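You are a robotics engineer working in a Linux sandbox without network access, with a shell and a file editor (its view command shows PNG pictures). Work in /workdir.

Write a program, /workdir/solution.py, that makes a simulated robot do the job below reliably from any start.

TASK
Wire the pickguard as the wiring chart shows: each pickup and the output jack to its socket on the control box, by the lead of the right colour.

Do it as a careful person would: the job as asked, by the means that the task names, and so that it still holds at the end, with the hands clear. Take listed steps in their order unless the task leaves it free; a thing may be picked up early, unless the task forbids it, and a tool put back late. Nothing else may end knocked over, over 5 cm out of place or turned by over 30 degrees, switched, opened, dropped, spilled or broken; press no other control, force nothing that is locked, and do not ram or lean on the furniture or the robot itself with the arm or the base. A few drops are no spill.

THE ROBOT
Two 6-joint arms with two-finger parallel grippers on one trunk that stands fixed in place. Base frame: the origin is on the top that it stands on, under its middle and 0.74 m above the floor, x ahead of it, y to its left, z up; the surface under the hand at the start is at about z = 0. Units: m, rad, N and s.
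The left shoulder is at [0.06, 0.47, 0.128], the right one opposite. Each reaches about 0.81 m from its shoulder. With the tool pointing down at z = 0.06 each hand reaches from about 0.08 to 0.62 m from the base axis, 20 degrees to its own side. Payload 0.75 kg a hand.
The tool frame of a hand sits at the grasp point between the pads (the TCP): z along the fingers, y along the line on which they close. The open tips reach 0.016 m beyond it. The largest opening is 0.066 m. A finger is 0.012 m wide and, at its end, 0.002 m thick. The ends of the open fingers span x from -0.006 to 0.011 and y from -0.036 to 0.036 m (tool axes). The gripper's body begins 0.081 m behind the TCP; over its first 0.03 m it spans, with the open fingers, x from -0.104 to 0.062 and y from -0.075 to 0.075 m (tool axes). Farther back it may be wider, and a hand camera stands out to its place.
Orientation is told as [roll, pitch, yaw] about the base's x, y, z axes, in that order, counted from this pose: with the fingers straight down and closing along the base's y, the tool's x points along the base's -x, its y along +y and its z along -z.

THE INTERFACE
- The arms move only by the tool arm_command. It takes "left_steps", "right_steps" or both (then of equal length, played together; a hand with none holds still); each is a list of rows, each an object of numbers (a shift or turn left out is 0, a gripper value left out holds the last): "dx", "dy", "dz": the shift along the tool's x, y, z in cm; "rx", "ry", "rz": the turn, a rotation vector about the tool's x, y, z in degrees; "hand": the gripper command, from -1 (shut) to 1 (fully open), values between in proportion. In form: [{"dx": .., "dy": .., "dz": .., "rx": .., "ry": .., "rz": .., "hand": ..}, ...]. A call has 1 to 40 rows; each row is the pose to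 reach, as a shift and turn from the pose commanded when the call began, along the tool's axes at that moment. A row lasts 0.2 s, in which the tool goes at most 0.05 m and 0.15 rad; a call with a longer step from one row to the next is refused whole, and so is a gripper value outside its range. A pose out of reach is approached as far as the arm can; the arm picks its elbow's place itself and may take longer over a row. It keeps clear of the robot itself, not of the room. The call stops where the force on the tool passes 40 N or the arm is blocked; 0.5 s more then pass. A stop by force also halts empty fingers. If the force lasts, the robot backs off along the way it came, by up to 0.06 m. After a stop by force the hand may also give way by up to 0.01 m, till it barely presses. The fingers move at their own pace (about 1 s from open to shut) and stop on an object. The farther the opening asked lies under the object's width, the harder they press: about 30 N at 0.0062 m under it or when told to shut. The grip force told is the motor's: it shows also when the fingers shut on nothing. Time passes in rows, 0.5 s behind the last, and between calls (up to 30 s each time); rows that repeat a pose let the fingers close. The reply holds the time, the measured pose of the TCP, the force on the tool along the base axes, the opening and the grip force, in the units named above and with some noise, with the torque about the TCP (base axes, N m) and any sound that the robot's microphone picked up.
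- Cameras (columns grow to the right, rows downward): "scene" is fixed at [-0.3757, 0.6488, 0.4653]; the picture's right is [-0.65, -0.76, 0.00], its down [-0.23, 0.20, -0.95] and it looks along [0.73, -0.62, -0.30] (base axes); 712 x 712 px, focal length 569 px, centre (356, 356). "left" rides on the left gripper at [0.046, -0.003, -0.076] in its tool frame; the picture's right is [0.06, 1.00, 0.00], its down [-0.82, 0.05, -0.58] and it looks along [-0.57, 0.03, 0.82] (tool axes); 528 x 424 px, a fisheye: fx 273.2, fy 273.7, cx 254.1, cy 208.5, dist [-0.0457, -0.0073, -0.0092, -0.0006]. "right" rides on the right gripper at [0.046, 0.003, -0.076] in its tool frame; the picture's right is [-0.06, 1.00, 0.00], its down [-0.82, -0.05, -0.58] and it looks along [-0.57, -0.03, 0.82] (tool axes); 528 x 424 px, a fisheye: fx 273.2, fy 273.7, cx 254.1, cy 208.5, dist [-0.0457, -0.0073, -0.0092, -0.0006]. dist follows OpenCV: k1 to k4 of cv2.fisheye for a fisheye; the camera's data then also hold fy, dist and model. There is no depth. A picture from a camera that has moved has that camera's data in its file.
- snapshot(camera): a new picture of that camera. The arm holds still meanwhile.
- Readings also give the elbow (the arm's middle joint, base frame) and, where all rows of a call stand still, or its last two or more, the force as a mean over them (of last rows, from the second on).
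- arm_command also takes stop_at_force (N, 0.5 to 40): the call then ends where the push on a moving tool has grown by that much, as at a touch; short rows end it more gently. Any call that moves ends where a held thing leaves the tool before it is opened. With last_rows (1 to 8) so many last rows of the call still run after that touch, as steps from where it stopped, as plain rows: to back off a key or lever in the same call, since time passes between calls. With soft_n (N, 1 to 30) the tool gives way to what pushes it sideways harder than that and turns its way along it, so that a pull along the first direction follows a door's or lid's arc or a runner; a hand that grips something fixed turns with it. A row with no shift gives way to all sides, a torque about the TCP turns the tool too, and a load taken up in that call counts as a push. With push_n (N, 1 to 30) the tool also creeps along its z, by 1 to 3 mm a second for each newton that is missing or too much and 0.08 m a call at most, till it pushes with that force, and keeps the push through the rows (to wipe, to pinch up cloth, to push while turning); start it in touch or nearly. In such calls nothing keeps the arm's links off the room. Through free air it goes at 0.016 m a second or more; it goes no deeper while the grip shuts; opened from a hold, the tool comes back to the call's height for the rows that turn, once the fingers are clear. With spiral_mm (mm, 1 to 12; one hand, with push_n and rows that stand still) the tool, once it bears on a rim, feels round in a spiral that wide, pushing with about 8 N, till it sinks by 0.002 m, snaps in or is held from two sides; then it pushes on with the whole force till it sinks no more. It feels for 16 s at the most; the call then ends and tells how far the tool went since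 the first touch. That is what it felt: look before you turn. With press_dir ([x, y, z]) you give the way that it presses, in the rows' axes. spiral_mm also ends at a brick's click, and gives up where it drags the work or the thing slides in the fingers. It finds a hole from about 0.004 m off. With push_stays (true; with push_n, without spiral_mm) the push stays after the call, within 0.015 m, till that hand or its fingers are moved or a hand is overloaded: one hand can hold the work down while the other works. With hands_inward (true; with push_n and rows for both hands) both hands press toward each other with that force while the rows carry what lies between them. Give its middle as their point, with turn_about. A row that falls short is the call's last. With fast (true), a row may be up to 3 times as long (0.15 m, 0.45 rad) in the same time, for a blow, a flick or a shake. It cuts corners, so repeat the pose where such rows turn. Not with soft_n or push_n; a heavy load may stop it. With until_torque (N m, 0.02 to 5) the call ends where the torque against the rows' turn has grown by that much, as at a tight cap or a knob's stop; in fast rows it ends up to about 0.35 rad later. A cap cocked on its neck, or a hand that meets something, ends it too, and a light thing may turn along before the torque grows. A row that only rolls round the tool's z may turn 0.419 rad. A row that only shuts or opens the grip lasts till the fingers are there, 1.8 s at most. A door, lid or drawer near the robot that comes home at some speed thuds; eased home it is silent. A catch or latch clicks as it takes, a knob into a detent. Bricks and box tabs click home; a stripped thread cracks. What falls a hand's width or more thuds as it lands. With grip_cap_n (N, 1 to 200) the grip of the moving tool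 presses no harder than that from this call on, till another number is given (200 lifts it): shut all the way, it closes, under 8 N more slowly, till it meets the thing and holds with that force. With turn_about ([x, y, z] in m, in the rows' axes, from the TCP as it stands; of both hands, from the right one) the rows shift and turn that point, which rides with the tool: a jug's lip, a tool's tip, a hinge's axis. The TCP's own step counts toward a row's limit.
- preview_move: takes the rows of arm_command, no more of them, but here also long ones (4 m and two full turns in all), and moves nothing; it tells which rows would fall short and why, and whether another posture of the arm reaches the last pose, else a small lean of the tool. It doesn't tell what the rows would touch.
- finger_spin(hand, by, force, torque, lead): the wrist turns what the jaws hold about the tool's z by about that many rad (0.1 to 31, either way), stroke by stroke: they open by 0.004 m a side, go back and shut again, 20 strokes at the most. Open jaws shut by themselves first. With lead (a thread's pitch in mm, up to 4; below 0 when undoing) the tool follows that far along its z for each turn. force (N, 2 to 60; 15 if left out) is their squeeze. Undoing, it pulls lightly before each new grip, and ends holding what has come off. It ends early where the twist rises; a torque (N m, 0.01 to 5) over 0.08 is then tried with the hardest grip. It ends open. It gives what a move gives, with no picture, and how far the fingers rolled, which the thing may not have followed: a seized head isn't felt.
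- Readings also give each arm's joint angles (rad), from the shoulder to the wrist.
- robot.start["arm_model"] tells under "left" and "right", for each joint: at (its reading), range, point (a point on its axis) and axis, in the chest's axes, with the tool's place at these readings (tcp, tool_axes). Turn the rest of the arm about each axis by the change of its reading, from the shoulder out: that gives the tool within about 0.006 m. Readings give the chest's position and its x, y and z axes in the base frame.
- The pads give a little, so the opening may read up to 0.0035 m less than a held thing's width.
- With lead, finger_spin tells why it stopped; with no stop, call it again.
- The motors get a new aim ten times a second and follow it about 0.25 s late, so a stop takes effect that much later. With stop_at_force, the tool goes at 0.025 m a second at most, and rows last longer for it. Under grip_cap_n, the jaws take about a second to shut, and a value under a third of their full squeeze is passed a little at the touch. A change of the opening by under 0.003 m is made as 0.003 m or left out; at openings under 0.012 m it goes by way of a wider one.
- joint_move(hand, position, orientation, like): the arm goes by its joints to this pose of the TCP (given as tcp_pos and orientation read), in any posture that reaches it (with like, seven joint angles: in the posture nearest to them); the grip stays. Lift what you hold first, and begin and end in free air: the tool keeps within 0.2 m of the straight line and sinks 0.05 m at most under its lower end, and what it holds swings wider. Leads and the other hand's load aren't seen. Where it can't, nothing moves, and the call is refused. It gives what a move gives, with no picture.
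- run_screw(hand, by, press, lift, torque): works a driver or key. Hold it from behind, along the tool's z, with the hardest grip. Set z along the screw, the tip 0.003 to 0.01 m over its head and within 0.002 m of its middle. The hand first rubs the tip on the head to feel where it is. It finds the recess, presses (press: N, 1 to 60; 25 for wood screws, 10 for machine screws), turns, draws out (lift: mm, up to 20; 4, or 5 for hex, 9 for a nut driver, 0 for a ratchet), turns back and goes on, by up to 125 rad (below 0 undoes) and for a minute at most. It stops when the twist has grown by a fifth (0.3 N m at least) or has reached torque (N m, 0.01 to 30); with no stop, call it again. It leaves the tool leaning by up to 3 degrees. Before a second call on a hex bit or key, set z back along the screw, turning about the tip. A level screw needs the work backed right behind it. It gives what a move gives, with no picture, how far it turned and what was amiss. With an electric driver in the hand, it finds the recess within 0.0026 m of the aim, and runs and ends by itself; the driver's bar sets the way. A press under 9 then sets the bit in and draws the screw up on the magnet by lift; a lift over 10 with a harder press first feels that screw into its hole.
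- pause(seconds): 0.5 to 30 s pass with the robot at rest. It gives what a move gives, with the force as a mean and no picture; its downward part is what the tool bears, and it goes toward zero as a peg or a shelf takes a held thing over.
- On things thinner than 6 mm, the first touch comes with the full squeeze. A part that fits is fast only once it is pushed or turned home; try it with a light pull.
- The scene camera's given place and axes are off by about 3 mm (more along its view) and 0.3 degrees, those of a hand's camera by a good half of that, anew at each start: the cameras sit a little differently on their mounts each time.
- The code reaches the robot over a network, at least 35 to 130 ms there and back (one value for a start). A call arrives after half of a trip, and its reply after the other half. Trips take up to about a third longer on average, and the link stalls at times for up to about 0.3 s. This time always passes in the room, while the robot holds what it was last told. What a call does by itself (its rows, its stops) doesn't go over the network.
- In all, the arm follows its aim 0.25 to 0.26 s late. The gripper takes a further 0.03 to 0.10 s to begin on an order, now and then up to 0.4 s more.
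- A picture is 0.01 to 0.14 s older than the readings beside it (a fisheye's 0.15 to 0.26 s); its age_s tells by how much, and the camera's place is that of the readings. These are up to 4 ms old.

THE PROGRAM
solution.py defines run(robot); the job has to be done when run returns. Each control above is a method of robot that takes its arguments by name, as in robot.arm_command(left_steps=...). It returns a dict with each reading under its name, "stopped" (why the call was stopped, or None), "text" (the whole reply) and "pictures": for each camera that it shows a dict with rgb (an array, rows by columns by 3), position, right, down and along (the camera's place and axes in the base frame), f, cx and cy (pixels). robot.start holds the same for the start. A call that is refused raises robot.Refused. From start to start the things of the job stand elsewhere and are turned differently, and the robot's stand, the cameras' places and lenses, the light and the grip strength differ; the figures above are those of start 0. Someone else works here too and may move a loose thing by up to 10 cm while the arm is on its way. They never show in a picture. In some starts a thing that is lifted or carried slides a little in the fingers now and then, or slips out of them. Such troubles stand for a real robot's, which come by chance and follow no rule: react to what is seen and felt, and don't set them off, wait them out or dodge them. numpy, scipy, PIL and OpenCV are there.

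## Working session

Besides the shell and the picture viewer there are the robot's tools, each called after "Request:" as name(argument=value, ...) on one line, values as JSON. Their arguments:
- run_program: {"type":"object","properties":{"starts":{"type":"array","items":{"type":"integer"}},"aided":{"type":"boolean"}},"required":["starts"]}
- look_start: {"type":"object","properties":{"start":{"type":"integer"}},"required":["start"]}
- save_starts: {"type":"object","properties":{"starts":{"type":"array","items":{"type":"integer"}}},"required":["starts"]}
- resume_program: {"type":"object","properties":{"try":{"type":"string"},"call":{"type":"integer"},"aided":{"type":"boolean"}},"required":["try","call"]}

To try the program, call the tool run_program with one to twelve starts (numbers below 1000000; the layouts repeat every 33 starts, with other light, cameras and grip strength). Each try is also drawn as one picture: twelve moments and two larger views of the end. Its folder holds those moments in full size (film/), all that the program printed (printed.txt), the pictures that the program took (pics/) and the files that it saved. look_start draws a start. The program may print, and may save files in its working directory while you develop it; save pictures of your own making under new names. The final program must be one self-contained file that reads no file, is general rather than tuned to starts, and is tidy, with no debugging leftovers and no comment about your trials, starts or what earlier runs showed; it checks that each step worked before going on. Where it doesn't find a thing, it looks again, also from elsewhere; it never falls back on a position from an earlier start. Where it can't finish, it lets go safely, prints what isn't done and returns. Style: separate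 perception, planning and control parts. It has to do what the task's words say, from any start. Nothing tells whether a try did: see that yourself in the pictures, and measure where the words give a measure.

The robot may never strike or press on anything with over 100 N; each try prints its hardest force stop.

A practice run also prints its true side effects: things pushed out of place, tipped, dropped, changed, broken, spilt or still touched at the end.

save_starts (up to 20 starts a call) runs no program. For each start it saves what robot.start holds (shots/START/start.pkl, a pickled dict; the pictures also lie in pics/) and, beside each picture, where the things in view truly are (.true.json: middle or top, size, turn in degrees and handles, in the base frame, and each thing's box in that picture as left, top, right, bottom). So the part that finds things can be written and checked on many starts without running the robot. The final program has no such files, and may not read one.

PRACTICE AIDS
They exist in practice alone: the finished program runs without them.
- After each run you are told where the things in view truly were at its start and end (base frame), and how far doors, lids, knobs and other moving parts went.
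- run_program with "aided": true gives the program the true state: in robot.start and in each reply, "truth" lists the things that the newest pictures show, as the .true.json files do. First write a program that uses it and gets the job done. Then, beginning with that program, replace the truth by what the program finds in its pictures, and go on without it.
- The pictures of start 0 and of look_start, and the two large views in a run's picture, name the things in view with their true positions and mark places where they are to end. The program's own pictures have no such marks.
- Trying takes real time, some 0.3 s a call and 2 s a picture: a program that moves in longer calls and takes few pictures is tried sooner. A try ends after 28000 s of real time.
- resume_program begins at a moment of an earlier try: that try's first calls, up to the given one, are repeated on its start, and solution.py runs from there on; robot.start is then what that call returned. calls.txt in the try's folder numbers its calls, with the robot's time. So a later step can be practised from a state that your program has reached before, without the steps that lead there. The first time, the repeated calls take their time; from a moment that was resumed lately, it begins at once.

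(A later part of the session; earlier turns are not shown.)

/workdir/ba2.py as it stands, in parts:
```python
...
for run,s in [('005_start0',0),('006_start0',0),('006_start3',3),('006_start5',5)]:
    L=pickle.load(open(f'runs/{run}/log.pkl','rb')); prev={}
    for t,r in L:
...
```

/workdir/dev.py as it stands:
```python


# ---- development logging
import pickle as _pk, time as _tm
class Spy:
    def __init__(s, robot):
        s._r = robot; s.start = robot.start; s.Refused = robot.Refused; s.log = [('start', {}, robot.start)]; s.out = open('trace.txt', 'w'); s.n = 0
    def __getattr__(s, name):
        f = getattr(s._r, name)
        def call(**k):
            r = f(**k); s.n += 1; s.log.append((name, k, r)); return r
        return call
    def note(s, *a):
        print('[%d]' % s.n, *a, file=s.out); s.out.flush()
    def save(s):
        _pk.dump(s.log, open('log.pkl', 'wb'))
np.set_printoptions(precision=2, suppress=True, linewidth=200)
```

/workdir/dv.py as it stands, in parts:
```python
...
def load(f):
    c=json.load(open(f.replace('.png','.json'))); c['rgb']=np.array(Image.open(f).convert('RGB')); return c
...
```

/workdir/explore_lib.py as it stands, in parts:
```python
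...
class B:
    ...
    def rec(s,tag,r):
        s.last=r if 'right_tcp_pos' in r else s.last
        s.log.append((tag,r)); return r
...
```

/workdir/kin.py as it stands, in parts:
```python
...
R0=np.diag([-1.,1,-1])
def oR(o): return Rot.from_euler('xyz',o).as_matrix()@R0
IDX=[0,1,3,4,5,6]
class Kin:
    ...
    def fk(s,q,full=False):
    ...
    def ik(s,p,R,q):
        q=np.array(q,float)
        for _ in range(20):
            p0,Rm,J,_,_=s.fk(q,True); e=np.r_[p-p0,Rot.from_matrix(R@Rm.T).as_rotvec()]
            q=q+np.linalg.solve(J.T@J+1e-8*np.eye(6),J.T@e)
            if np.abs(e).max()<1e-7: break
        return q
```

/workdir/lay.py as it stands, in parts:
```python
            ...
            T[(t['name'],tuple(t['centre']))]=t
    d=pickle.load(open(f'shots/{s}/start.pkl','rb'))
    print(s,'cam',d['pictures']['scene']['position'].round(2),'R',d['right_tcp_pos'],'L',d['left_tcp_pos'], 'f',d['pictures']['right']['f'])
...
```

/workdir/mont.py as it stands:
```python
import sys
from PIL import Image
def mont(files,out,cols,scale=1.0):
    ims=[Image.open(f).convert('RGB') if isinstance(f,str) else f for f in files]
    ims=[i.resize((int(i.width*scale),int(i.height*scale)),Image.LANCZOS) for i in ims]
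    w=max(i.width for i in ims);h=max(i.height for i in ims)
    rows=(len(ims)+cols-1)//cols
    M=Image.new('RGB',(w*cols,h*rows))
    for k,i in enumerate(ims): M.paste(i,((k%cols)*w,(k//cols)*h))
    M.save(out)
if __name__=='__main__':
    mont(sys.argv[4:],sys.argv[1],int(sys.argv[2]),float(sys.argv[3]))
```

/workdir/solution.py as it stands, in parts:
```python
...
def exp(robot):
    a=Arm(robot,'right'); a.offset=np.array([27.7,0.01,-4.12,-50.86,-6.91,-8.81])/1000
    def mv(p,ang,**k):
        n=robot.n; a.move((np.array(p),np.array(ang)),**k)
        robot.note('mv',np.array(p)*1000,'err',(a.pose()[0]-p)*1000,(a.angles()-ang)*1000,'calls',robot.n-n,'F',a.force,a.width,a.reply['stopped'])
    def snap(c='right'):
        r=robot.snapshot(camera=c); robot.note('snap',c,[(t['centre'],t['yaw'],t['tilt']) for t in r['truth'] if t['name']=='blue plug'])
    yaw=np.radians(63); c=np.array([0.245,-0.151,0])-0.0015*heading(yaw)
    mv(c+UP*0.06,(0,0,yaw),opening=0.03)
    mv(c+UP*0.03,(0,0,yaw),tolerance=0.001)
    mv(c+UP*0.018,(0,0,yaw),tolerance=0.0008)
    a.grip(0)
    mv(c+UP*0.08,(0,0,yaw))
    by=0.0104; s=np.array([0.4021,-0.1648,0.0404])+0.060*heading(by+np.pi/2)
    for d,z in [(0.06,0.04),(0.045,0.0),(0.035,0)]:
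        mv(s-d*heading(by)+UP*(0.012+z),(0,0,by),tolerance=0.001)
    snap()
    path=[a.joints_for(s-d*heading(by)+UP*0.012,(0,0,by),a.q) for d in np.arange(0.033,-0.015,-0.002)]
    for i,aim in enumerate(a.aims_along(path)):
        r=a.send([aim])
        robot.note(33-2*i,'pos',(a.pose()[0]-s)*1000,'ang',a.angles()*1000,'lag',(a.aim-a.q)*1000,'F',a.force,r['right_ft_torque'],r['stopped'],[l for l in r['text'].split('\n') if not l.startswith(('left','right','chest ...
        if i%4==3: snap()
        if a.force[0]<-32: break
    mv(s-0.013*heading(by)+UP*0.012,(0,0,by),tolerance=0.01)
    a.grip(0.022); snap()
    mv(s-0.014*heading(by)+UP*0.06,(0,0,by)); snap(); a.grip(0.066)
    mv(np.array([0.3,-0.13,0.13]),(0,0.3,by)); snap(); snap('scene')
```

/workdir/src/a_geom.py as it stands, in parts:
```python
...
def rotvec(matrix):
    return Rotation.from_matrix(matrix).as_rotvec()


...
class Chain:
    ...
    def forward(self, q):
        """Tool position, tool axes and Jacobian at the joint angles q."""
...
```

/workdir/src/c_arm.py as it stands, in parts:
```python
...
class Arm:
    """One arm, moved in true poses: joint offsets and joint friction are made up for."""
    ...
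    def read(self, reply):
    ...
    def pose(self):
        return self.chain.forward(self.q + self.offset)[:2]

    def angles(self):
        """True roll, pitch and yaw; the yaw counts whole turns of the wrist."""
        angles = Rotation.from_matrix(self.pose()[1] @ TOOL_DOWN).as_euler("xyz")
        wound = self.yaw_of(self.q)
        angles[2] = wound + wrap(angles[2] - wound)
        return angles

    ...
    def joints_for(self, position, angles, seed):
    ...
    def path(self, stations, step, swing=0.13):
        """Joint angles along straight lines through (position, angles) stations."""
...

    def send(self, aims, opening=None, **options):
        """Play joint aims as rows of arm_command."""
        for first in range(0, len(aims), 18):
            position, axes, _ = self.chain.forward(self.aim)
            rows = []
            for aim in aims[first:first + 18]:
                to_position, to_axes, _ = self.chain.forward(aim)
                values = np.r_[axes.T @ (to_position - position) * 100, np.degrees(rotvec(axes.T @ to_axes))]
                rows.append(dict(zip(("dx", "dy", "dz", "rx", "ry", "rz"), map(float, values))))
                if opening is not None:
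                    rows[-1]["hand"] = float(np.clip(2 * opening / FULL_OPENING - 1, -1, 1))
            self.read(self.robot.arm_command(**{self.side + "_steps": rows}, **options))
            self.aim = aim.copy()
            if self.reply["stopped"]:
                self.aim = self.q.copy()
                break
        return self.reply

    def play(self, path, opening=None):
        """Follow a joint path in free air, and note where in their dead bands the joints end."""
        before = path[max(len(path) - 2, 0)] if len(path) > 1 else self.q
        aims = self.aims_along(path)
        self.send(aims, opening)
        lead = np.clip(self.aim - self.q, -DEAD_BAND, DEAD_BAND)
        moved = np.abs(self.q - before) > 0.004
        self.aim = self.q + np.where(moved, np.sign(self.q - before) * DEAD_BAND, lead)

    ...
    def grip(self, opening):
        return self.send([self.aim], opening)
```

```bash
cd /workdir; tail -n +6 runs/008_start0/trace.txt; python3 mont.py v/b.png 4 0.9 $(ls runs/008_start0/pics/*_right.png | tail -8)
```

```text
[23] mv [ 356.48 -105.27   52.4 ] err [1.69 0.82 0.88] [ 5.76 -5.19  1.67] calls 6 F [ 2.7  4.  -4. ] 0.009 None
[27] mv [ 366.48 -105.17   52.4 ] err [-0.87  0.2  -0.38] [ 1.4  -1.49 -1.16] calls 4 F [ 9.4 10.5 -1.3] 0.009 None
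[28] snap right [([0.37, -0.106, 0.039], -90.0, 90), ([0.296, -0.178, 0.006], -143.0, 90)]
[29] 33 pos [-32.59  -0.15  14.86] ang [ 3.78 -3.65  8.06] lag [-2.93 17.62 -7.38 -2.75  3.51 -5.18] F [-7.6 -7.9 -1.3] [0.19, -0.19, -0.02] None [] ['text']
[30] 31 pos [-31.37   0.58  15.81] ang [ 2.89 -2.86  9.09] lag [-5.12 17.89 -4.48 -2.77 -0.85 -6.34] F [-7.6 -8.8 -0.6] [0.21, -0.19, -0.04] None [] ['text']
[31] 29 pos [-28.92   0.37  15.43] ang [ 2.74 -2.81  7.95] lag [-4.11 16.93 -4.23 -2.72 -0.29 -6.48] F [-8.5 -8.  -1.3] [0.22, -0.2, 0.03] None [] ['text']
[32] 27 pos [-26.98   0.05  15.22] ang [ 2.15 -2.53  8.61] lag [-3.82 17.23 -5.52 -2.54  0.07 -5.6 ] F [-7.6 -7.7 -1.8] [0.19, -0.18, -0.04] None [] ['text']
[33] snap right [([0.378, -0.106, 0.043], -90.0, 90), ([0.296, -0.179, 0.005], -144.0, 90)]
[34] 25 pos [-25.7    0.71  14.86] ang [ 1.05 -1.21  8.27] lag [-5.7  15.61 -4.04 -2.83 -1.47 -7.71] F [-8.9 -9.3 -1. ] [0.15, -0.25, -0.03] None [] ['text']
[35] 23 pos [-25.7    1.28  14.41] ang [-0.81  1.87 14.21] lag [-9.12 15.75 -5.9  -3.98 -3.2  -4.79] F [-10.1  -9.1  -0.8] [0.05, -0.18, 0.0] None [] ['text']
[36] 21 pos [-25.6    2.36  14.29] ang [ 3.1   5.52 18.41] lag [-11.31  17.38  -9.16  -9.62  -1.1   -0.87] F [-12.6  -9.2   0. ] [0.15, -0.21, -0.02] None [] ['text']
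[37] 19 pos [-25.53   3.58  13.74] ang [ 1.16  9.   18.97] lag [-15.35  15.43  -7.79 -11.    -4.28  -3.92] F [-13.9 -10.5   0.2] [0.17, -0.2, -0.05] None [] ['text']
[38] snap right [([0.38, -0.103, 0.041], -90.0, 89), ([0.296, -0.179, 0.005], -144.0, 90)]
[39] 17 pos [-25.58   3.79  13.73] ang [-1.13 11.29 20.22] lag [-18.68  17.28 -11.07 -11.15  -6.1   -5.96] F [-13.9 -11.1   0. ] [0.12, -0.23, -0.06] None [] ['text']
[40] 15 pos [-25.53   5.36  13.3 ] ang [ 1.27 13.56 23.79] lag [-22.39  17.35 -12.72 -14.61  -4.29  -4.98] F [-14.  -10.5   0.4] [0.13, -0.27, -0.07] None [] ['text']
[41] 13 pos [-25.42   6.38  12.57] ang [ 1.5  16.11 26.46] lag [-25.75  17.11 -14.96 -16.74  -3.38  -4.98] F [-15.6 -11.5   0.8] [0.16, -0.26, -0.05] None [] ['text']
[42] 11 pos [-25.32   6.84  12.35] ang [-0.55 18.21 26.83] lag [-29.14  18.04 -17.39 -16.91  -4.81  -7.97] F [-16.3  -9.8  -0.2] [0.12, -0.15, -0.09] None [] ['text']
[43] snap right [([0.38, -0.099, 0.04], -89.0, 89), ([0.296, -0.179, 0.005], -144.0, 90)]
[44] 9 pos [-25.13   8.32  12.04] ang [-4.11 22.94 29.79] lag [-33.35  14.1  -11.7  -17.99 -12.4   -8.94] F [-18.6 -12.5   0.8] [0.12, -0.2, -0.08] None [] ['text']
[45] 7 pos [-25.14   9.4   11.91] ang [-4.07 24.94 32.2 ] lag [-37.16  14.89 -13.58 -19.52 -12.66  -9.9 ] F [-20.5 -12.9   1. ] [0.06, -0.18, -0.11] None [] ['text']
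[46] 5 pos [-25.16   9.64  11.92] ang [-6.9  27.73 32.47] lag [-40.38  16.3  -16.08 -19.65 -15.55 -12.84] F [-20.2 -14.5   0.6] [0.1, -0.12, -0.1] None [] ['text']
[47] 3 pos [-25.03  10.98  11.53] ang [-6.17 32.26 32.32] lag [-43.32  15.   -15.3  -23.64 -17.56 -14.76] F [-21.7 -13.4  -0.7] [0.1, -0.18, -0.12] None [] ['text']
[48] snap right [([0.38, -0.095, 0.039], -89.0, 88), ([0.296, -0.179, 0.005], -144.0, 90)]
[49] 1 pos [-14.5   12.35  15.58] ang [11.46  8.32 43.37] lag [-34.27  17.17  -4.55 -17.67  -1.61   3.34] F [-10.1  -3.9  -0.1] [-0.07, 0.32, 0.03] None [] ['text']
[50] -1 pos [-11.67  12.64  16.33] ang [15.31  4.7  39.49] lag [-33.29  19.26  -5.63 -17.72   2.67   0.44] F [-12.1  -5.8  -0.5] [0.28, -0.19, 0.01] None [] ['text']
[51] -3 pos [-11.66  12.72  16.23] ang [12.5   7.47 39.62] lag [-36.24  21.    -9.06 -17.75   0.42  -2.44] F [-13.6  -7.9   0.5] [0.21, -0.23, 0.0] None [] ['text']
[52] -5 pos [-11.82  12.9   14.86] ang [ 6.1  13.86 40.05] lag [-39.5   17.87  -8.4  -17.91  -6.16  -5.3 ] F [-16.7  -9.1   1. ] [0.17, -0.24, -0.02] None [] ['text']
[53] snap right [([0.393, -0.093, 0.043], -88.0, 89), ([0.297, -0.181, 0.005], -155.0, 90)]
[54] -7 pos [-11.79  13.    14.69] ang [ 2.62 17.22 40.18] lag [-42.42  18.86 -10.81 -17.91  -9.58  -8.14] F [-17.7 -11.5   1.4] [0.14, -0.25, -0.07] None [] ['text']
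[55] -9 pos [-11.44  14.09  13.52] ang [ 1.76 23.13 38.6 ] lag [-44.7   15.48  -9.04 -21.72 -12.67 -10.97] F [-19.9 -11.9   1.2] [0.11, -0.24, -0.09] None [] ['text']
[56] -11 pos [-11.42  14.28  13.31] ang [-1.61 26.47 38.82] lag [-47.69  16.27 -11.23 -21.78 -16.01 -13.78] F [-19.9 -13.4   1.2] [0.16, -0.19, -0.06] None [] ['text']
[57] -13 pos [-11.29  14.61  13.19] ang [-3.86 31.2  39.89] lag [-50.01  16.44 -12.07 -23.63 -20.27 -14.58] F [-21.6 -13.6   1.2] [0.05, -0.21, -0.11] None [] ['text']
[58] snap right [([0.394, -0.092, 0.041], -89.0, 88), ([0.297, -0.181, 0.005], -155.0, 90)]
[64] mv [ 388.48 -104.94   52.4 ] err [-12.06  11.53  -1.36] [11.22 -1.43 31.85] calls 6 F [ 0.2  2.  -0.3] 0.009 stopped in row 1 (right hand): the arm was blocked; the commanded pose is now the measured one
[66] snap right [([0.38, -0.096, 0.031], -102.0, 90), ([0.299, -0.181, 0.005], -155.0, 90)]
[68] mv [ 387.48 -104.95  100.4 ] err [-0.36  2.69  1.  ] [-1.79 -4.54 -1.4 ] calls 2 F [ 2.4  1.2 -3.9] 0.022 None
[69] snap right [([0.38, -0.096, 0.031], -102.0, 90), ([0.299, -0.181, 0.005], -155.0, 90)]
[71] mv [ 300. -130.  130.] err [ 0.82 -2.83  0.25] [ 6.05 -3.89  6.98] calls 1 F [ 7.9  8.6 -0.6] 0.0658 None
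[72] snap right [([0.38, -0.096, 0.031], -102.0, 90), ([0.299, -0.181, 0.005], -155.0, 90)]
[73] snap scene [([0.38, -0.096, 0.031], -102.0, 90), ([0.299, -0.181, 0.005], -155.0, 90)]
```

View /workdir/v/b.png

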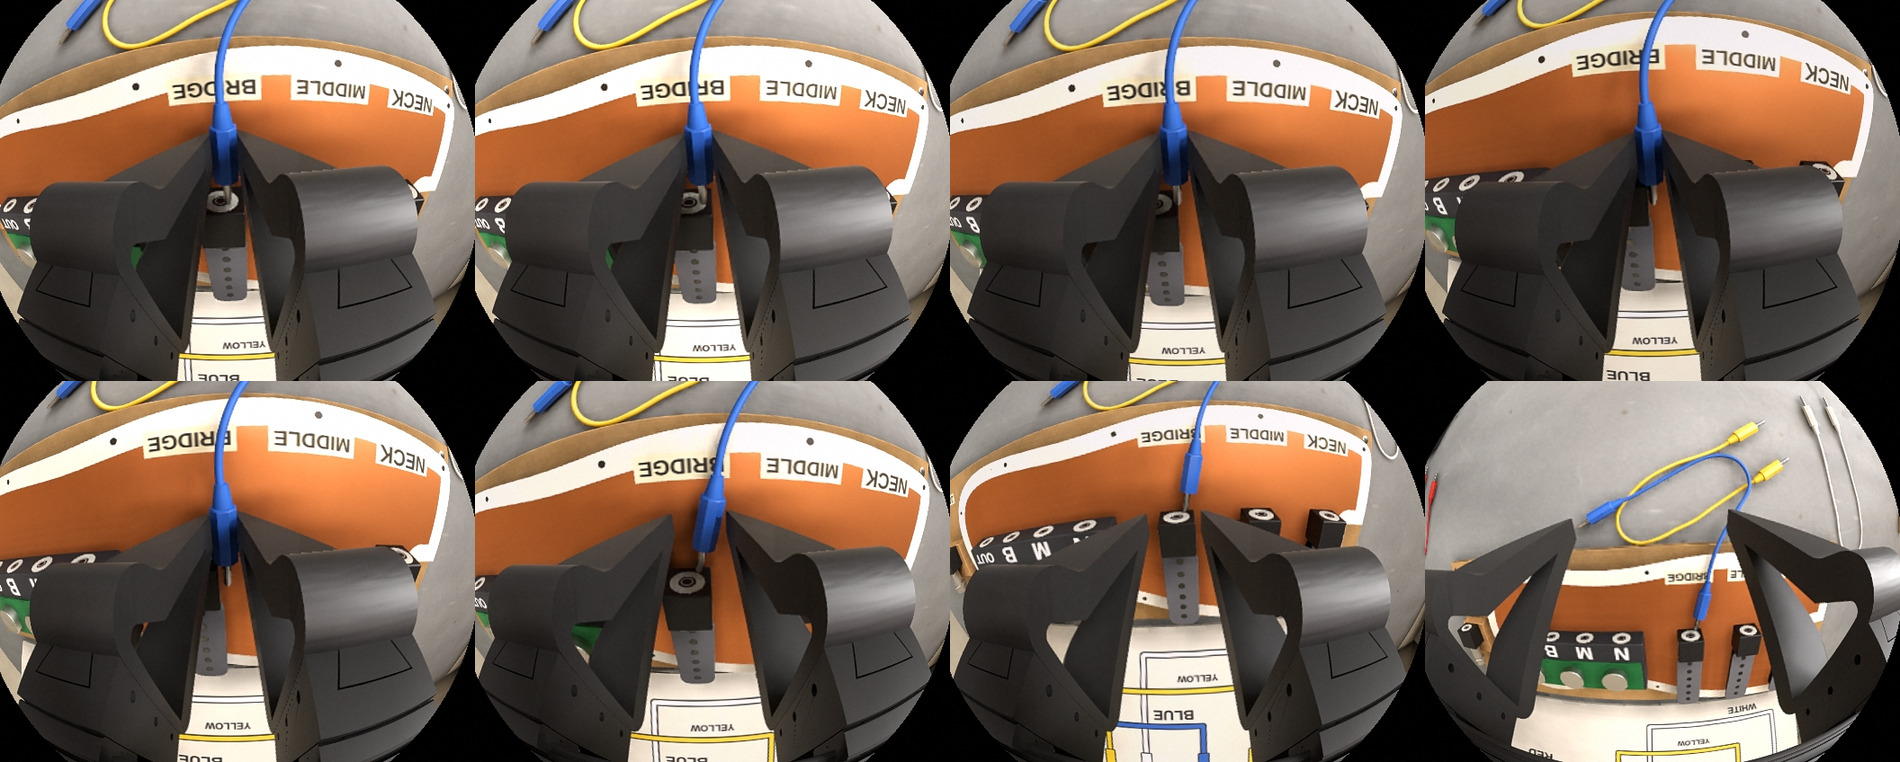

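```bash
cd /workdir; cat > exp2.py <<'E'
def run(robot):
    robot=Spy(robot)
    try: exp(robot)
    finally: robot.save()
def exp(robot):
    rng=np.random.default_rng(1)
    for side,pts in [('right',[(0.2,-0.42,0.06,2.5),(0.37,-0.36,0.08,0),(0.2,-0.25,0.05,1.5),(0.37,-0.17,0.08,0),(0.2,-0.05,0.05,1.5),(0.37,0,0.08,0),(0.25,-0.35,0.25,0)]),('left',[(0.3,0.15,0.07,-2.5),(0.37,0.0,0.08,0),(0.2,0.05,0.06,-1.5),(0.3,0.3,0.2,0)])]:
        a=Arm(robot,side)
        for x,y,z,yaw in pts:
            p=np.array([x,y,z]); ang=np.array([0,0,yaw])
            def raw(path): a.send(path)
            raw(a.path([(np.r_[a.pose()[0][:2],max(0.12,a.pose()[0][2])],a.angles()),(np.r_[p[:2],max(z,0.12)],ang),(p,ang)],0.035))
            q0=a.aim.copy()
            for k in range(4):
                sg=rng.choice([-1,1],6)
                for amp in (1,-1):
                    raw([q0+amp*sg*np.array([8,22,16,14,14,10])*1e-3])
                    if k>1: raw([a.aim+amp*sg*0.003]); raw([a.aim])
E
cat src/a_geom.py src/c_arm.py dev.py exp2.py > solution.py; python3 - <<'E'
import pickle,numpy as np,sys
sys.path.insert(0,'/workdir')
from kin import *
np.set_printoptions(precision=2,suppress=True,linewidth=200)
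s=0
st=pickle.load(open(f'shots/{s}/start.pkl','rb')); k=Kin(st,'right')
L=pickle.load(open(f'runs/006_start{s}/log.pkl','rb'))
for back in [0,0.1,0.15,0.2,0.25]:
  prev=None;A=[];T=[]
  for t,r in L:
    if t[0]=='step':
        q=np.array(r['right_joint angles'])[IDX]
        if prev is None: q0=np.array(last['right_joint angles'])[IDX]; pc,Rc=k.fk(q0)
        d=np.zeros(3); d['xyz'.index(t[1][1])]=t[2]/100; pc=pc+R0@d
        qc=k.ik(pc,Rc,q0); prev=1
        p,R,J,_,_=k.fk(q,True); F=np.array(r['right_force']); T.append(J.T@np.r_[F,r['right_ft_torque']+np.cross(-back*R[:,2],F)]); A.append(qc-q)
    if 'right_tcp_pos' in r: last=r
  A=np.array(A);T=np.array(T)
  c=[np.polyfit(A[:,j],T[:,j],1) for j in range(6)]
  print(back,'kp',-np.array(c)[:,0],'res',np.array([np.std(T[:,j]-np.polyval(c[j],A[:,j])) for j in range(6)]))
E
```

```text
0 kp [  24.52   18.83  264.45   66.62 -142.14    4.93] res [0.19 0.84 1.15 0.09 1.05 0.02]
0.1 kp [ 24.25  80.08 193.12  48.05 -41.79   4.93] res [0.19 0.49 0.71 0.05 0.5  0.02]
0.15 kp [ 24.11 110.7  157.46  38.77   8.38   4.92] res [0.19 0.34 0.5  0.04 0.23 0.02]
0.2 kp [ 23.98 141.32 121.79  29.48  58.56   4.92] res [0.18 0.25 0.32 0.03 0.13 0.02]
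0.25 kp [ 23.84 171.94  86.13  20.2  108.73   4.91] res [0.18 0.29 0.25 0.04 0.37 0.02]
```

Request:
run_program(starts=[0,4])

```text
start 0: the program crashed; ended at 39 s after 37 calls; force stops 0; side effects: none; picture: runs/009_start0/film.png
truly, at the start (base frame, m): white lead middle [0.28, 0.086, 0.002]; white plug middle [0.191, 0.035, 0.005], turned 108.0 degrees; white plug middle [0.178, 0.075, 0.005], turned 107.0 degrees; yellow lead middle [0.288, -0.111, 0.002]; yellow plug middle [0.226, -0.045, 0.005], turned 33.0 degrees; yellow plug middle [0.261, -0.022, 0.005], turned 33.0 degrees; blue lead middle [0.227, -0.23, 0.002]; blue plug middle [0.245, -0.151, 0.005], turned -27.0 degrees; blue plug middle [0.282, -0.17, 0.005], turned -27.0 degrees; red lead middle [0.277, -0.479, 0.002]; red plug middle [0.203, -0.461, 0.005], turned 60.0 degrees; red plug middle [0.224, -0.425, 0.005], turned 60.0 degrees; long tone bar middle [0.315, 0.37, 0.007], turned 0.0 degrees; bridge plate middle [0.435, 0.31, 0.01], turned 0.0 degrees; plate rest middle [0.435, 0.31, 0.004], turned -90.0 degrees; short tone bar middle [0.305, 0.33, 0.006], turned 0.0 degrees
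truly, at the end (base frame, m): white lead middle [0.28, 0.086, 0.002]; white plug middle [0.191, 0.035, 0.005], turned 108.0 degrees; white plug middle [0.178, 0.075, 0.005], turned 107.0 degrees; yellow lead middle [0.288, -0.111, 0.002]; yellow plug middle [0.226, -0.045, 0.005], turned 33.0 degrees; yellow plug middle [0.261, -0.022, 0.005], turned 33.0 degrees; blue lead middle [0.227, -0.23, 0.002]; blue plug middle [0.245, -0.151, 0.005], turned -27.0 degrees; blue plug middle [0.282, -0.17, 0.005], turned -27.0 degrees; red lead middle [0.277, -0.479, 0.002]; red plug middle [0.203, -0.461, 0.005], turned 60.0 degrees; red plug middle [0.224, -0.425, 0.005], turned 60.0 degrees; long tone bar middle [0.315, 0.37, 0.007], turned 0.0 degrees; bridge plate middle [0.435, 0.31, 0.01], turned 0.0 degrees; plate rest middle [0.435, 0.31, 0.004], turned -90.0 degrees; short tone bar middle [0.305, 0.33, 0.006], turned 0.0 degrees
Traceback (most recent call last):
  File "solution.py", line 224, in run
    try: exp(robot)
         ~~~^^^^^^^
  File "solution.py", line 233, in exp
    raw(a.path([(np.r_[a.pose()[0][:2],max(0.12,a.pose()[0][2])],a.angles()),(np.r_[p[:2],max(z,0.12)],ang),(p,ang)],0.035))
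    ~~~^^^^^^^^^^^^^^^^^^^^^^^^^^^^^^^^^^^^^^^^^^^^^^^^^^^^^^^^^^^^^^^^^^^^^^^^^^^^^^^^^^^^^^^^^^^^^^^^^^^^^^^^^^^^^^^^^^^^^
  File "solution.py", line 232, in raw
    def raw(path): a.send(path)
                   ~~~~~~^^^^^^
  File "solution.py", line 174, in send
    self.read(self.robot.arm_command(**{self.side + "_steps": rows}, **options))
              ~~~~~~~~~~~~~~~~~~~~~~^^^^^^^^^^^^^^^^^^^^^^^^^^^^^^^^^^^^^^^^^^^
  File "solution.py", line 215, in call
    r = f(**k); s.n += 1; s.log.append((name, k, r)); return r
Refused: row 1 steps farther than a row can; nothing moved

start 4: the program crashed; ended at 18 s after 19 calls; force stops 0; side effects: none; picture: runs/009_start4/film.png
truly, at the start (base frame, m): white lead middle [0.248, 0.055, 0.002]; white plug middle [0.164, -0.004, 0.005], turned 113.0 degrees; white plug middle [0.147, 0.034, 0.005], turned 113.0 degrees; yellow lead middle [0.247, -0.165, 0.002]; yellow plug middle [0.246, -0.074, 0.005], turned -22.0 degrees; yellow plug middle [0.285, -0.089, 0.005], turned -22.0 degrees; blue lead middle [0.21, -0.302, 0.002]; blue plug middle [0.198, -0.222, 0.005], turned -6.0 degrees; blue plug middle [0.24, -0.226, 0.005], turned -6.0 degrees; red lead middle [0.347, -0.399, 0.004]; red plug middle [0.296, -0.42, 0.005], turned 123.0 degrees; red plug middle [0.272, -0.385, 0.005], turned 123.0 degrees; long tone bar middle [0.315, 0.37, 0.007], turned 0.0 degrees; bridge plate middle [0.435, 0.31, 0.01], turned 0.0 degrees; bracing leaflet middle [0.633, 0.595, 0.133], turned -90.0 degrees; plate rest middle [0.435, 0.31, 0.004], turned -90.0 degrees
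truly, at the end (base frame, m): white lead middle [0.248, 0.055, 0.002]; white plug middle [0.164, -0.004, 0.005], turned 113.0 degrees; white plug middle [0.147, 0.034, 0.005], turned 113.0 degrees; yellow lead middle [0.247, -0.165, 0.002]; yellow plug middle [0.246, -0.074, 0.005], turned -22.0 degrees; blue lead middle [0.21, -0.302, 0.002]; blue plug middle [0.198, -0.222, 0.005], turned -6.0 degrees; red lead middle [0.347, -0.399, 0.004]; red plug middle [0.296, -0.42, 0.005], turned 123.0 degrees; red plug middle [0.272, -0.385, 0.005], turned 123.0 degrees; long tone bar middle [0.315, 0.37, 0.007], turned 0.0 degrees; bridge plate middle [0.435, 0.31, 0.01], turned 0.0 degrees; bracing leaflet middle [0.633, 0.595, 0.133], turned -90.0 degrees; plate rest middle [0.435, 0.31, 0.004], turned -90.0 degrees; short tone bar middle [0.305, 0.33, 0.006], turned 0.0 degrees; finger brace middle [0.29, 0.29, 0.005], turned 0.0 degrees
Traceback (most recent call last):
  File "solution.py", line 224, in run
    try: exp(robot)
         ~~~^^^^^^^
  File "solution.py", line 233, in exp
    raw(a.path([(np.r_[a.pose()[0][:2],max(0.12,a.pose()[0][2])],a.angles()),(np.r_[p[:2],max(z,0.12)],ang),(p,ang)],0.035))
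    ~~~^^^^^^^^^^^^^^^^^^^^^^^^^^^^^^^^^^^^^^^^^^^^^^^^^^^^^^^^^^^^^^^^^^^^^^^^^^^^^^^^^^^^^^^^^^^^^^^^^^^^^^^^^^^^^^^^^^^^^
  File "solution.py", line 232, in raw
    def raw(path): a.send(path)
                   ~~~~~~^^^^^^
  File "solution.py", line 174, in send
    self.read(self.robot.arm_command(**{self.side + "_steps": rows}, **options))
              ~~~~~~~~~~~~~~~~~~~~~~^^^^^^^^^^^^^^^^^^^^^^^^^^^^^^^^^^^^^^^^^^^
  File "solution.py", line 215, in call
    r = f(**k); s.n += 1; s.log.append((name, k, r)); return r
Refused: row 1 steps farther than a row can; nothing moved
```

```bash
cd /workdir; python3 - <<'E'
s=open('src/c_arm.py').read()
old=s[s.index('    def send(self'):s.index('    def play(self')]
new='''    def within_row_limits(self, aims):
        """The aims, with more put between them where a step would be too long for a row."""
        last, spaced = self.aim, []
        for aim in aims:
            (a, a_axes, _), (b, b_axes, _) = self.chain.forward(last), self.chain.forward(aim)
            count = 1 + int(max(np.linalg.norm(b - a) / 0.046, np.linalg.norm(rotvec(a_axes.T @ b_axes)) / 0.143))
            spaced += [last + (aim - last) * k / count for k in range(1, count + 1)]
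            last = aim
        return spaced

    def send(self, aims, opening=None, **options):
        """Play joint aims as rows of arm_command."""
        aims = self.within_row_limits(aims)
''' + old[old.index('        for first in'):]
open('src/c_arm.py','w').write(s.replace(old,new))
E
cat >> exp2.py <<'E'
            if (x,y) in [(0.2,-0.42),(0.37,-0.17),(0.2,-0.05),(0.2,0.05)] and 0: pass
        if side=='right':
            for p in [(0.2,-0.35),(0.3,-0.29),(0.15,-0.15)]:
                a.grip(0)
                a.send(a.path([(np.r_[a.pose()[0][:2],0.08],a.angles()),(np.r_[p,0.08],(0,0,0)),(np.r_[p,0.03],(0,0,0))],0.035))
                for z in np.arange(0.026,0.0,-0.003):
                    a.send([a.joints_for(np.r_[p,z],(0,0,0),a.q)])
                    robot.note('press',z,a.pose()[0]*1000,a.force)
                    if a.force[2]>14: break
                q0=a.aim.copy()
                for j in (0,3,5,4):
                    for d in (1,2,1,0,-1,-2,-1,0):
                        q=q0.copy(); q[j]+=d*0.008; a.send([q])
                a.send(a.path([(np.r_[p,0.08],(0,0,0))],0.035))
            a.send(a.path([(np.r_[0.25,-0.4,0.2],(0,0,0))],0.035))
E
cat src/a_geom.py src/c_arm.py dev.py exp2.py > solution.py
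```

```text
(no output)
```

Request:
run_program(starts=[0,10], aided=true)

```text
start 0: the program ran to its end; ended at 317 s after 324 calls; force stops 0; side effects: none; picture: runs/010_start0/film.png
truly, at the start (base frame, m): white lead middle [0.28, 0.086, 0.002]; white plug middle [0.191, 0.035, 0.005], turned 108.0 degrees; white plug middle [0.178, 0.075, 0.005], turned 107.0 degrees; yellow lead middle [0.288, -0.111, 0.002]; yellow plug middle [0.226, -0.045, 0.005], turned 33.0 degrees; yellow plug middle [0.261, -0.022, 0.005], turned 33.0 degrees; blue lead middle [0.227, -0.23, 0.002]; blue plug middle [0.245, -0.151, 0.005], turned -27.0 degrees; blue plug middle [0.282, -0.17, 0.005], turned -27.0 degrees; red lead middle [0.277, -0.479, 0.002]; red plug middle [0.203, -0.461, 0.005], turned 60.0 degrees; red plug middle [0.224, -0.425, 0.005], turned 60.0 degrees; long tone bar middle [0.315, 0.37, 0.007], turned 0.0 degrees; bridge plate middle [0.435, 0.31, 0.01], turned 0.0 degrees; plate rest middle [0.435, 0.31, 0.004], turned -90.0 degrees; short tone bar middle [0.305, 0.33, 0.006], turned 0.0 degrees
truly, at the end (base frame, m): white lead middle [0.28, 0.086, 0.002]; white plug middle [0.191, 0.035, 0.005], turned 108.0 degrees; white plug middle [0.178, 0.075, 0.005], turned 107.0 degrees; yellow lead middle [0.288, -0.111, 0.002]; yellow plug middle [0.226, -0.045, 0.005], turned 33.0 degrees; yellow plug middle [0.261, -0.022, 0.005], turned 33.0 degrees; blue lead middle [0.227, -0.23, 0.002]; blue plug middle [0.245, -0.151, 0.005], turned -27.0 degrees; blue plug middle [0.282, -0.17, 0.005], turned -27.0 degrees; red lead middle [0.277, -0.479, 0.002]; red plug middle [0.203, -0.461, 0.005], turned 60.0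 degrees; red plug middle [0.224, -0.425, 0.005], turned 60.0 degrees; finger brace middle [0.29, 0.29, 0.005], turned 0.0 degrees; short tone bar middle [0.305, 0.33, 0.006], turned 0.0 degrees; finger brace middle [0.295, 0.255, 0.005], turned -2.0 degrees; long tone bar middle [0.315, 0.37, 0.007], turned 0.0 degrees

start 10: the program ran to its end; ended at 302 s after 324 calls; force stops 0; side effects: none; picture: runs/010_start10/film.png
truly, at the start (base frame, m): white lead middle [0.467, 0.221, 0.002]; white plug middle [0.373, 0.18, 0.005], turned 101.0 degrees; white plug middle [0.364, 0.221, 0.005], turned 101.0 degrees; yellow lead middle [0.291, -0.056, 0.002]; yellow plug middle [0.228, 0.008, 0.005], turned 38.0 degrees; yellow plug middle [0.261, 0.034, 0.005], turned 38.0 degrees; blue lead middle [0.215, -0.264, 0.002]; blue plug middle [0.199, -0.185, 0.005], turned -3.0 degrees; blue plug middle [0.241, -0.187, 0.005], turned -3.0 degrees; red lead middle [0.321, -0.463, 0.002]; red plug middle [0.246, -0.456, 0.005], turned 68.0 degrees; red plug middle [0.262, -0.417, 0.005], turned 68.0 degrees; long tone bar middle [0.315, 0.37, 0.007], turned 0.0 degrees; bridge plate middle [0.435, 0.31, 0.01], turned 0.0 degrees; plate rest middle [0.435, 0.31, 0.004], turned -90.0 degrees; short tone bar middle [0.305, 0.33, 0.006], turned 0.0 degrees
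truly, at the end (base frame, m): white lead middle [0.467, 0.221, 0.002]; white plug middle [0.373, 0.18, 0.005], turned 101.0 degrees; white plug middle [0.364, 0.221, 0.005], turned 101.0 degrees; yellow lead middle [0.291, -0.056, 0.002]; yellow plug middle [0.228, 0.008, 0.005], turned 38.0 degrees; yellow plug middle [0.261, 0.034, 0.005], turned 38.0 degrees; blue lead middle [0.215, -0.264, 0.002]; blue plug middle [0.199, -0.185, 0.005], turned -3.0 degrees; blue plug middle [0.241, -0.187, 0.005], turned -3.0 degrees; red lead middle [0.321, -0.463, 0.002]; red plug middle [0.246, -0.456, 0.005], turned 68.0 degrees; red plug middle [0.262, -0.417, 0.005], turned 68.0 degrees; finger brace middle [0.29, 0.29, 0.005], turned 0.0 degrees; short tone bar middle [0.305, 0.33, 0.006], turned 0.0 degrees; finger brace middle [0.295, 0.255, 0.005], turned -2.0 degrees; long tone bar middle [0.315, 0.37, 0.007], turned 0.0 degrees
```

```bash
cd /workdir; cat > fr.py <<'E'
import pickle,numpy as np,sys
from kin import *
np.set_printoptions(precision=1,suppress=True,linewidth=200)
def replay(run,h):
    L=pickle.load(open(f'runs/{run}/log.pkl','rb')); st=L[0][2]; k=Kin(st,h)
    p=np.array(st[h+'_tcp_pos']); R=oR([0,0,0]); out=[]; qp=np.array(st[h+'_joint angles'])[IDX]; qcp=qp
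    for n,a,r in L[1:]:
        if n=='arm_command' and h+'_steps' in a:
            w=a[h+'_steps'][-1]; p=p+R@np.array([w['dx'],w['dy'],w['dz']])/100; R=R@Rot.from_rotvec(np.radians([w['rx'],w['ry'],w['rz']])).as_matrix()
            q=np.array(r[h+'_joint angles'])[IDX]; qc=k.ik(p,R,q); pp,RR,J,A,P=k.fk(q,True); F=np.array(r[h+'_force'])
            out.append(dict(q=q,lag=qc-q,dq=q-qp,dqc=qc-qcp,p=pp,F=F,T=np.array(r[h+'_ft_torque']),J=J,R=RR,P=P,n=len(a[h+'_steps']),st=r['stopped'])); qp=q;qcp=qc
    return out
if __name__=='__main__':
  for run in ['010_start0','010_start10']:
    for h,N in [('right',7),('left',4)]:
        o=replay(run,h); big=[i for i,x in enumerate(o) if x['n']>2]
        for a,b in list(zip(big,big[1:]+[len(o)]))[:N]:
            seg=o[a+1:b]
            if len(seg)<10: continue
            lag=np.array([x['lag'] for x in seg])*1000; dq=np.array([x['dq'] for x in seg])*1000
            hi=np.array([np.median(lag[dq[:,j]>4,j]) for j in range(6)]); lo=np.array([np.median(lag[dq[:,j]<-4,j]) for j in range(6)])
            sd=np.array([np.std(lag[dq[:,j]>4,j]) for j in range(6)])
            P=seg[0]['P']; print(h[0],'reach %.2f'%np.linalg.norm((P[4]-P[1])[:2]),'z %.2f'%seg[0]['p'][2],'half',(hi-lo)/2,'mid',(hi+lo)/2,'sd',sd)
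E
python3 fr.py; grep press runs/010_start0/trace.txt | head -20
```

```text
r reach 0.15 z 0.08 half [ 0.1  3.2  7.9  3.7  5.3 -1.1] mid [ -10.8   61.    61.     9.8 -106.1   -4.6] sd [3.5 1.6 1.7 2.9 3.6 3.4]
r reach 0.33 z 0.11 half [ 2.3 11.7  6.8  4.6  4.7  2.4] mid [-20.6  39.6  55.7  12.2 -82.3  -5.9] sd [0.  2.5 3.1 1.8 2.6 1.5]
r reach 0.27 z 0.07 half [2.  6.3 6.  3.6 3.6 2. ] mid [-18.2  51.6  39.9  33.2 -89.  -15.8] sd [2.5 2.6 1.6 2.9 1.6 4.1]
r reach 0.43 z 0.11 half [ 4.4 15.1  2.1  2.8  3.4  2.6] mid [-19.6  23.   46.   25.4 -72.6  -5.8] sd [2.8 2.6 4.1 1.5 2.  3.2]
r reach 0.44 z 0.07 half [ 3.5 14.9  3.4  3.   4.3  4.1] mid [-17.8  21.4  30.6  35.7 -66.  -11.9] sd [0.1 3.1 5.4 1.2 1.  2.5]
l reach 0.40 z 0.06 half [ 0.2 12.2  6.6  4.   3.3 -1.6] mid [ -2.4  -8.7  -1.8   0.9 -12.   -1.9] sd [3.5 1.4 2.3 1.9 1.6 4.4]
l reach 0.56 z 0.08 half [-0.  14.1  0.1  4.5  6.1  4.5] mid [ -0.1 -17.    1.4   2.  -12.5   0.9] sd [0.8 4.4 6.8 2.5 6.8 1.5]
r reach 0.15 z 0.08 half [3.4 3.7 8.  2.4 2.6 1.7] mid [ -14.4   68.3   54.6   14.3 -105.    -7.6] sd [11.8  2.3  1.   1.1  0.8  6.1]
r reach 0.33 z 0.12 half [ 0.5 11.   9.3  3.7  3.5  3.7] mid [-24.1  40.4  53.7  13.3 -81.8  -5.2] sd [1.9 5.2 4.  1.7 6.6 2.7]
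r reach 0.26 z 0.07 half [1.5 7.5 8.3 2.8 3.8 2.8] mid [-17.9  56.5  38.3  35.  -92.7 -12.8] sd [1.5 2.7 0.8 1.4 1.7 5.2]
r reach 0.43 z 0.11 half [ 1.3 15.7  2.2  3.6  1.4  0.7] mid [-24.5  19.6  50.5  27.6 -73.   -8.3] sd [0.6 2.9 3.9 2.7 1.5 0.8]
r reach 0.44 z 0.07 half [ 0.7 13.7  4.7  3.2  4.4  3.6] mid [-23.8  22.9  24.5  36.1 -61.5 -10.7] sd [1.9 2.9 7.  2.3 4.2 4.7]
l reach 0.40 z 0.06 half [ 0.9 12.2  7.5  4.   2.   1.2] mid [  0.1 -13.2   6.4   2.9 -16.7   0.1] sd [1.3 2.4 3.7 1.  1.  3.4]
l reach 0.56 z 0.09 half [-0.  18.7  2.2  3.5  4.1  1.9] mid [  0.8 -30.6  29.2   0.9 -29.6   1.9] sd [1.3 8.9 4.6 2.  6.4 1.6]
[124] press 0.026 [ 209.54 -346.49   52.44] [ 1.2 -0.1  3.8]
[125] press 0.023 [ 209.66 -346.35   49.26] [-0.2  0.1  5.1]
[126] press 0.02 [ 209.87 -346.64   46.32] [0.7 0.  4.7]
[127] press 0.017 [ 209.74 -346.74   42.88] [1.1 0.2 4.8]
[128] press 0.014000000000000002 [ 209.74 -346.42   39.88] [ 0.4 -0.6  5.3]
[129] press 0.011000000000000003 [ 209.75 -346.39   37.45] [ 1.  -0.1  4.4]
[130] press 0.008000000000000004 [ 209.92 -346.28   34.35] [0.6 0.  5.2]
[131] press 0.0050000000000000044 [ 210.07 -345.81   31.22] [0.1 0.8 4.4]
[132] press 0.0020000000000000052 [ 210.5  -345.69   28.4 ] [-0.4  1.5  4.5]
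[168] press 0.026 [ 306.51 -284.93   57.25] [0.2 1.4 4.4]
[169] press 0.023 [ 307.76 -284.78   53.91] [1.4 1.5 3.7]
[170] press 0.02 [ 307.97 -284.73   50.99] [0.8 1.1 4.3]
[171] press 0.017 [ 308.22 -284.68   48.26] [1.  0.4 3.9]
[172] press 0.014000000000000002 [ 308.45 -284.38   45.07] [0.5 0.7 4.4]
[173] press 0.011000000000000003 [ 308.59 -284.05   41.97] [0.2 1.1 3.8]
[174] press 0.008000000000000004 [ 308.44 -284.37   38.82] [0.9 0.  4.6]
[175] press 0.0050000000000000044 [ 308.46 -284.52   35.93] [0.5 1.2 3.8]
[176] press 0.0020000000000000052 [ 308.89 -284.74   32.76] [0.3 0.9 4.2]
[212] press 0.026 [ 155.92 -147.75   50.44] [-0.1  1.3  4.4]
[213] press 0.023 [ 155.73 -147.83   47.35] [0.6 1.6 3.9]
```

```bash
cd /workdir; python3 - <<'E'
import pickle
L=pickle.load(open('runs/010_start0/log.pkl','rb'))
seen=0
for i,(n,a,r) in enumerate(L[1:]):
    x=[l for l in r['text'].split('\n') if not l.startswith(('left_','right_','chest','time','right joints','left joints'))]
    if x: print(i+1,x, r['right_tcp_pos'],r['right_orientation'],[k for k in r if not k.startswith(('left_','right_','chest','time','right j','left j'))]); seen+=1
    if seen>8: break
for i in (1,2,3): print(L[i][2]['right_tcp_pos'],L[i][2]['right_orientation'],L[i][2]['right_joint angles'],L[i][2]['time'],len(L[i][1]['right_steps']))
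E
```

```text
2 ["right hand out of reach, approached as far as the arm can: row 5 (row 5: the arm would meet the robot's body; short by 0.016 m and 0.0 rad)"] [0.2027, -0.4171, 0.0777] [-0.009, 0.003, 2.497] ['stopped', 'text', 'right hand out of reach, approached as far as the arm can', 'truth', 'pictures']
3 ["right hand out of reach, approached as far as the arm can: row 1 (row 1: the arm would meet the robot's body; short by 0.009 m and 0.035 rad)"] [0.2026, -0.4172, 0.0773] [-0.009, 0.003, 2.497] ['stopped', 'text', 'right hand out of reach, approached as far as the arm can', 'truth', 'pictures']
[0.2179, -0.4015, 0.1429] [-0.002, 0.002, 2.123] [0.41, -0.602, 0.0, 2.396, -0.003, 1.346, -1.712] 4.2 18
[0.2027, -0.4171, 0.0777] [-0.009, 0.003, 2.497] [0.354, -0.597, 0.0, 2.623, 0.0, 1.103, -2.145] 5.9 5
[0.2026, -0.4172, 0.0773] [-0.009, 0.003, 2.497] [0.354, -0.595, 0.0, 2.625, 0.0, 1.101, -2.145] 6.7 1
```

```bash
cd /workdir; for d in runs/00[5-9]* runs/010*; do echo $d $(stat -c '%y' $d | cut -c12-19) $(stat -c '%w' $d | cut -c12-19) $(ls -l --time-style=full-iso $d/log.pkl $d/printed.txt $d/film.png 2>/dev/null| awk '{print substr($7,1,8)}'); done; python3 - <<'E'
import sys; sys.path.insert(0,'/workdir')
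from fr import *
o=replay('010_start10','right'); big=[i for i,x in enumerate(o) if x['n']>2]
a=big[4]
for x in o[a:a+18]: print('dqc',x['dqc']*1000,'dq',x['dq']*1000,'lag',x['lag']*1000)
E
```

```text
runs/005_start0 05:14:43 05:13:22 00:00:00 05:14:34 05:14:33
runs/006_start0 05:22:16 05:19:04 00:00:00 05:22:05 05:22:04
runs/006_start3 05:22:19 05:19:02 00:00:00 05:22:09 05:22:08
runs/006_start5 05:22:17 05:19:04 00:00:00 05:22:06 05:22:05
runs/007_start0 05:30:05 05:28:53 00:00:00 05:29:48 05:28:54
runs/008_start0 05:33:43 05:31:03 00:00:00 05:33:32 05:31:04
runs/009_start0 05:36:10 05:35:25 00:00:00 05:36:04 05:36:04
runs/009_start4 05:35:53 05:35:25 00:00:00 05:35:46 05:35:46
runs/010_start0 05:43:09 05:37:02 00:00:00 05:42:50 05:37:03
runs/010_start10 05:42:52 05:37:00 00:00:00 05:42:32 05:37:01
dqc [ 649.2 -165.5  274.8  -28.4 -167.2 -819.6] dq [ 643. -180.  287.  -41. -151. -829.] lag [-17.4  69.2  44.9  32.5 -96.   -5.5]
dqc [  7.9  21.9 -16.2  13.9 -13.7   9.9] dq [  7.  25.   1.   9. -14.  17.] lag [-16.5  66.1  27.7  37.5 -95.6 -12.7]
dqc [-15.8 -43.8  32.4 -27.9  27.3 -19.7] dq [-14. -33.  13. -24.  22. -17.] lag [-18.3  55.3  47.1  33.6 -90.3 -15.4]
dqc [ 15.9   0.1   0.1  -0.4 -28.   20.2] dq [ 12.  -2.   1.   0. -17.  12.] lag [ -14.4   57.4   46.2   33.2 -101.3   -7.2]
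dqc [-16.   43.6 -32.6  28.7  28.7 -20.6] dq [-11.  37. -15.  24.  14. -12.] lag [-19.4  64.   28.6  37.9 -86.6 -15.8]
dqc [ -0.    0.    0.  -28.5 -27.9  20.6] dq [ -1.   1.  -2. -21. -23.   5.] lag [-18.4  63.   30.6  30.4 -91.5  -0.3]
dqc [-3.   3.  -3.  -3.  -2.9  3.1] dq [-4.  6. -4. -3.  0.  7.] lag [-17.4  60.   31.5  30.4 -94.4  -4.2]
dqc [ 0. -0.  0. -0.  0.  0.] dq [ 0.  1. -1.  0.  0.  0.] lag [-17.4  59.   32.5  30.4 -94.4  -4.2]
dqc [ 19.  -46.6  35.6  31.3  30.  -23.6] dq [ 16. -36.  21.  21.  23. -12.] lag [-14.4  48.4  47.2  40.7 -87.4 -15.8]
dqc [ 3.  -3.   3.   3.   2.9 -3.1] dq [ 7. -4.  5.  1.  3.  0.] lag [-18.4  49.5  45.2  42.7 -87.5 -18.9]
dqc [ 0.  0. -0. -0.  0.  0.] dq [0. 0. 2. 0. 0. 0.] lag [-18.4  49.5  43.2  42.7 -87.5 -18.9]
dqc [-18.9  46.6 -35.6  -2.8  -2.1  23.1] dq [-14.  30. -20.   0.   0.  17.] lag [-23.4  66.   27.6  39.9 -89.6 -12.8]
dqc [-3.   3.  -3.   3.1  3.1  2.9] dq [-5.  9. -8.  2.  4.  5.] lag [-21.4  60.   32.5  40.9 -90.6 -14.9]
dqc [ 0. -0. -0. -0.  0.  0.] dq [-2.  0.  0.  2.  0.  0.] lag [-19.4  60.   32.5  38.9 -90.6 -14.9]
dqc [ 19.  -46.6  35.6 -31.8 -31.8 -22.4] dq [ 16. -34.  22. -25. -25. -26.] lag [-16.4  47.4  46.2  32.2 -97.3 -11.2]
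dqc [ 3.  -3.   3.  -3.1 -3.1 -2.9] dq [ 3. -1.  2. -3. -3. -1.] lag [-16.4  45.5  47.2  32.1 -97.4 -13.2]
dqc [0. 0. 0. 0. 0. 0.] dq [0. 0. 0. 0. 0. 0.] lag [-16.4  45.5  47.2  32.1 -97.4 -13.2]
dqc [-244.7  468.7 -744.5   23.1  296.7 1274. ] dq [-239.  474. -750.   28.  276. 1263.] lag [-22.1  40.2  52.7  27.2 -76.7  -2.1]
```

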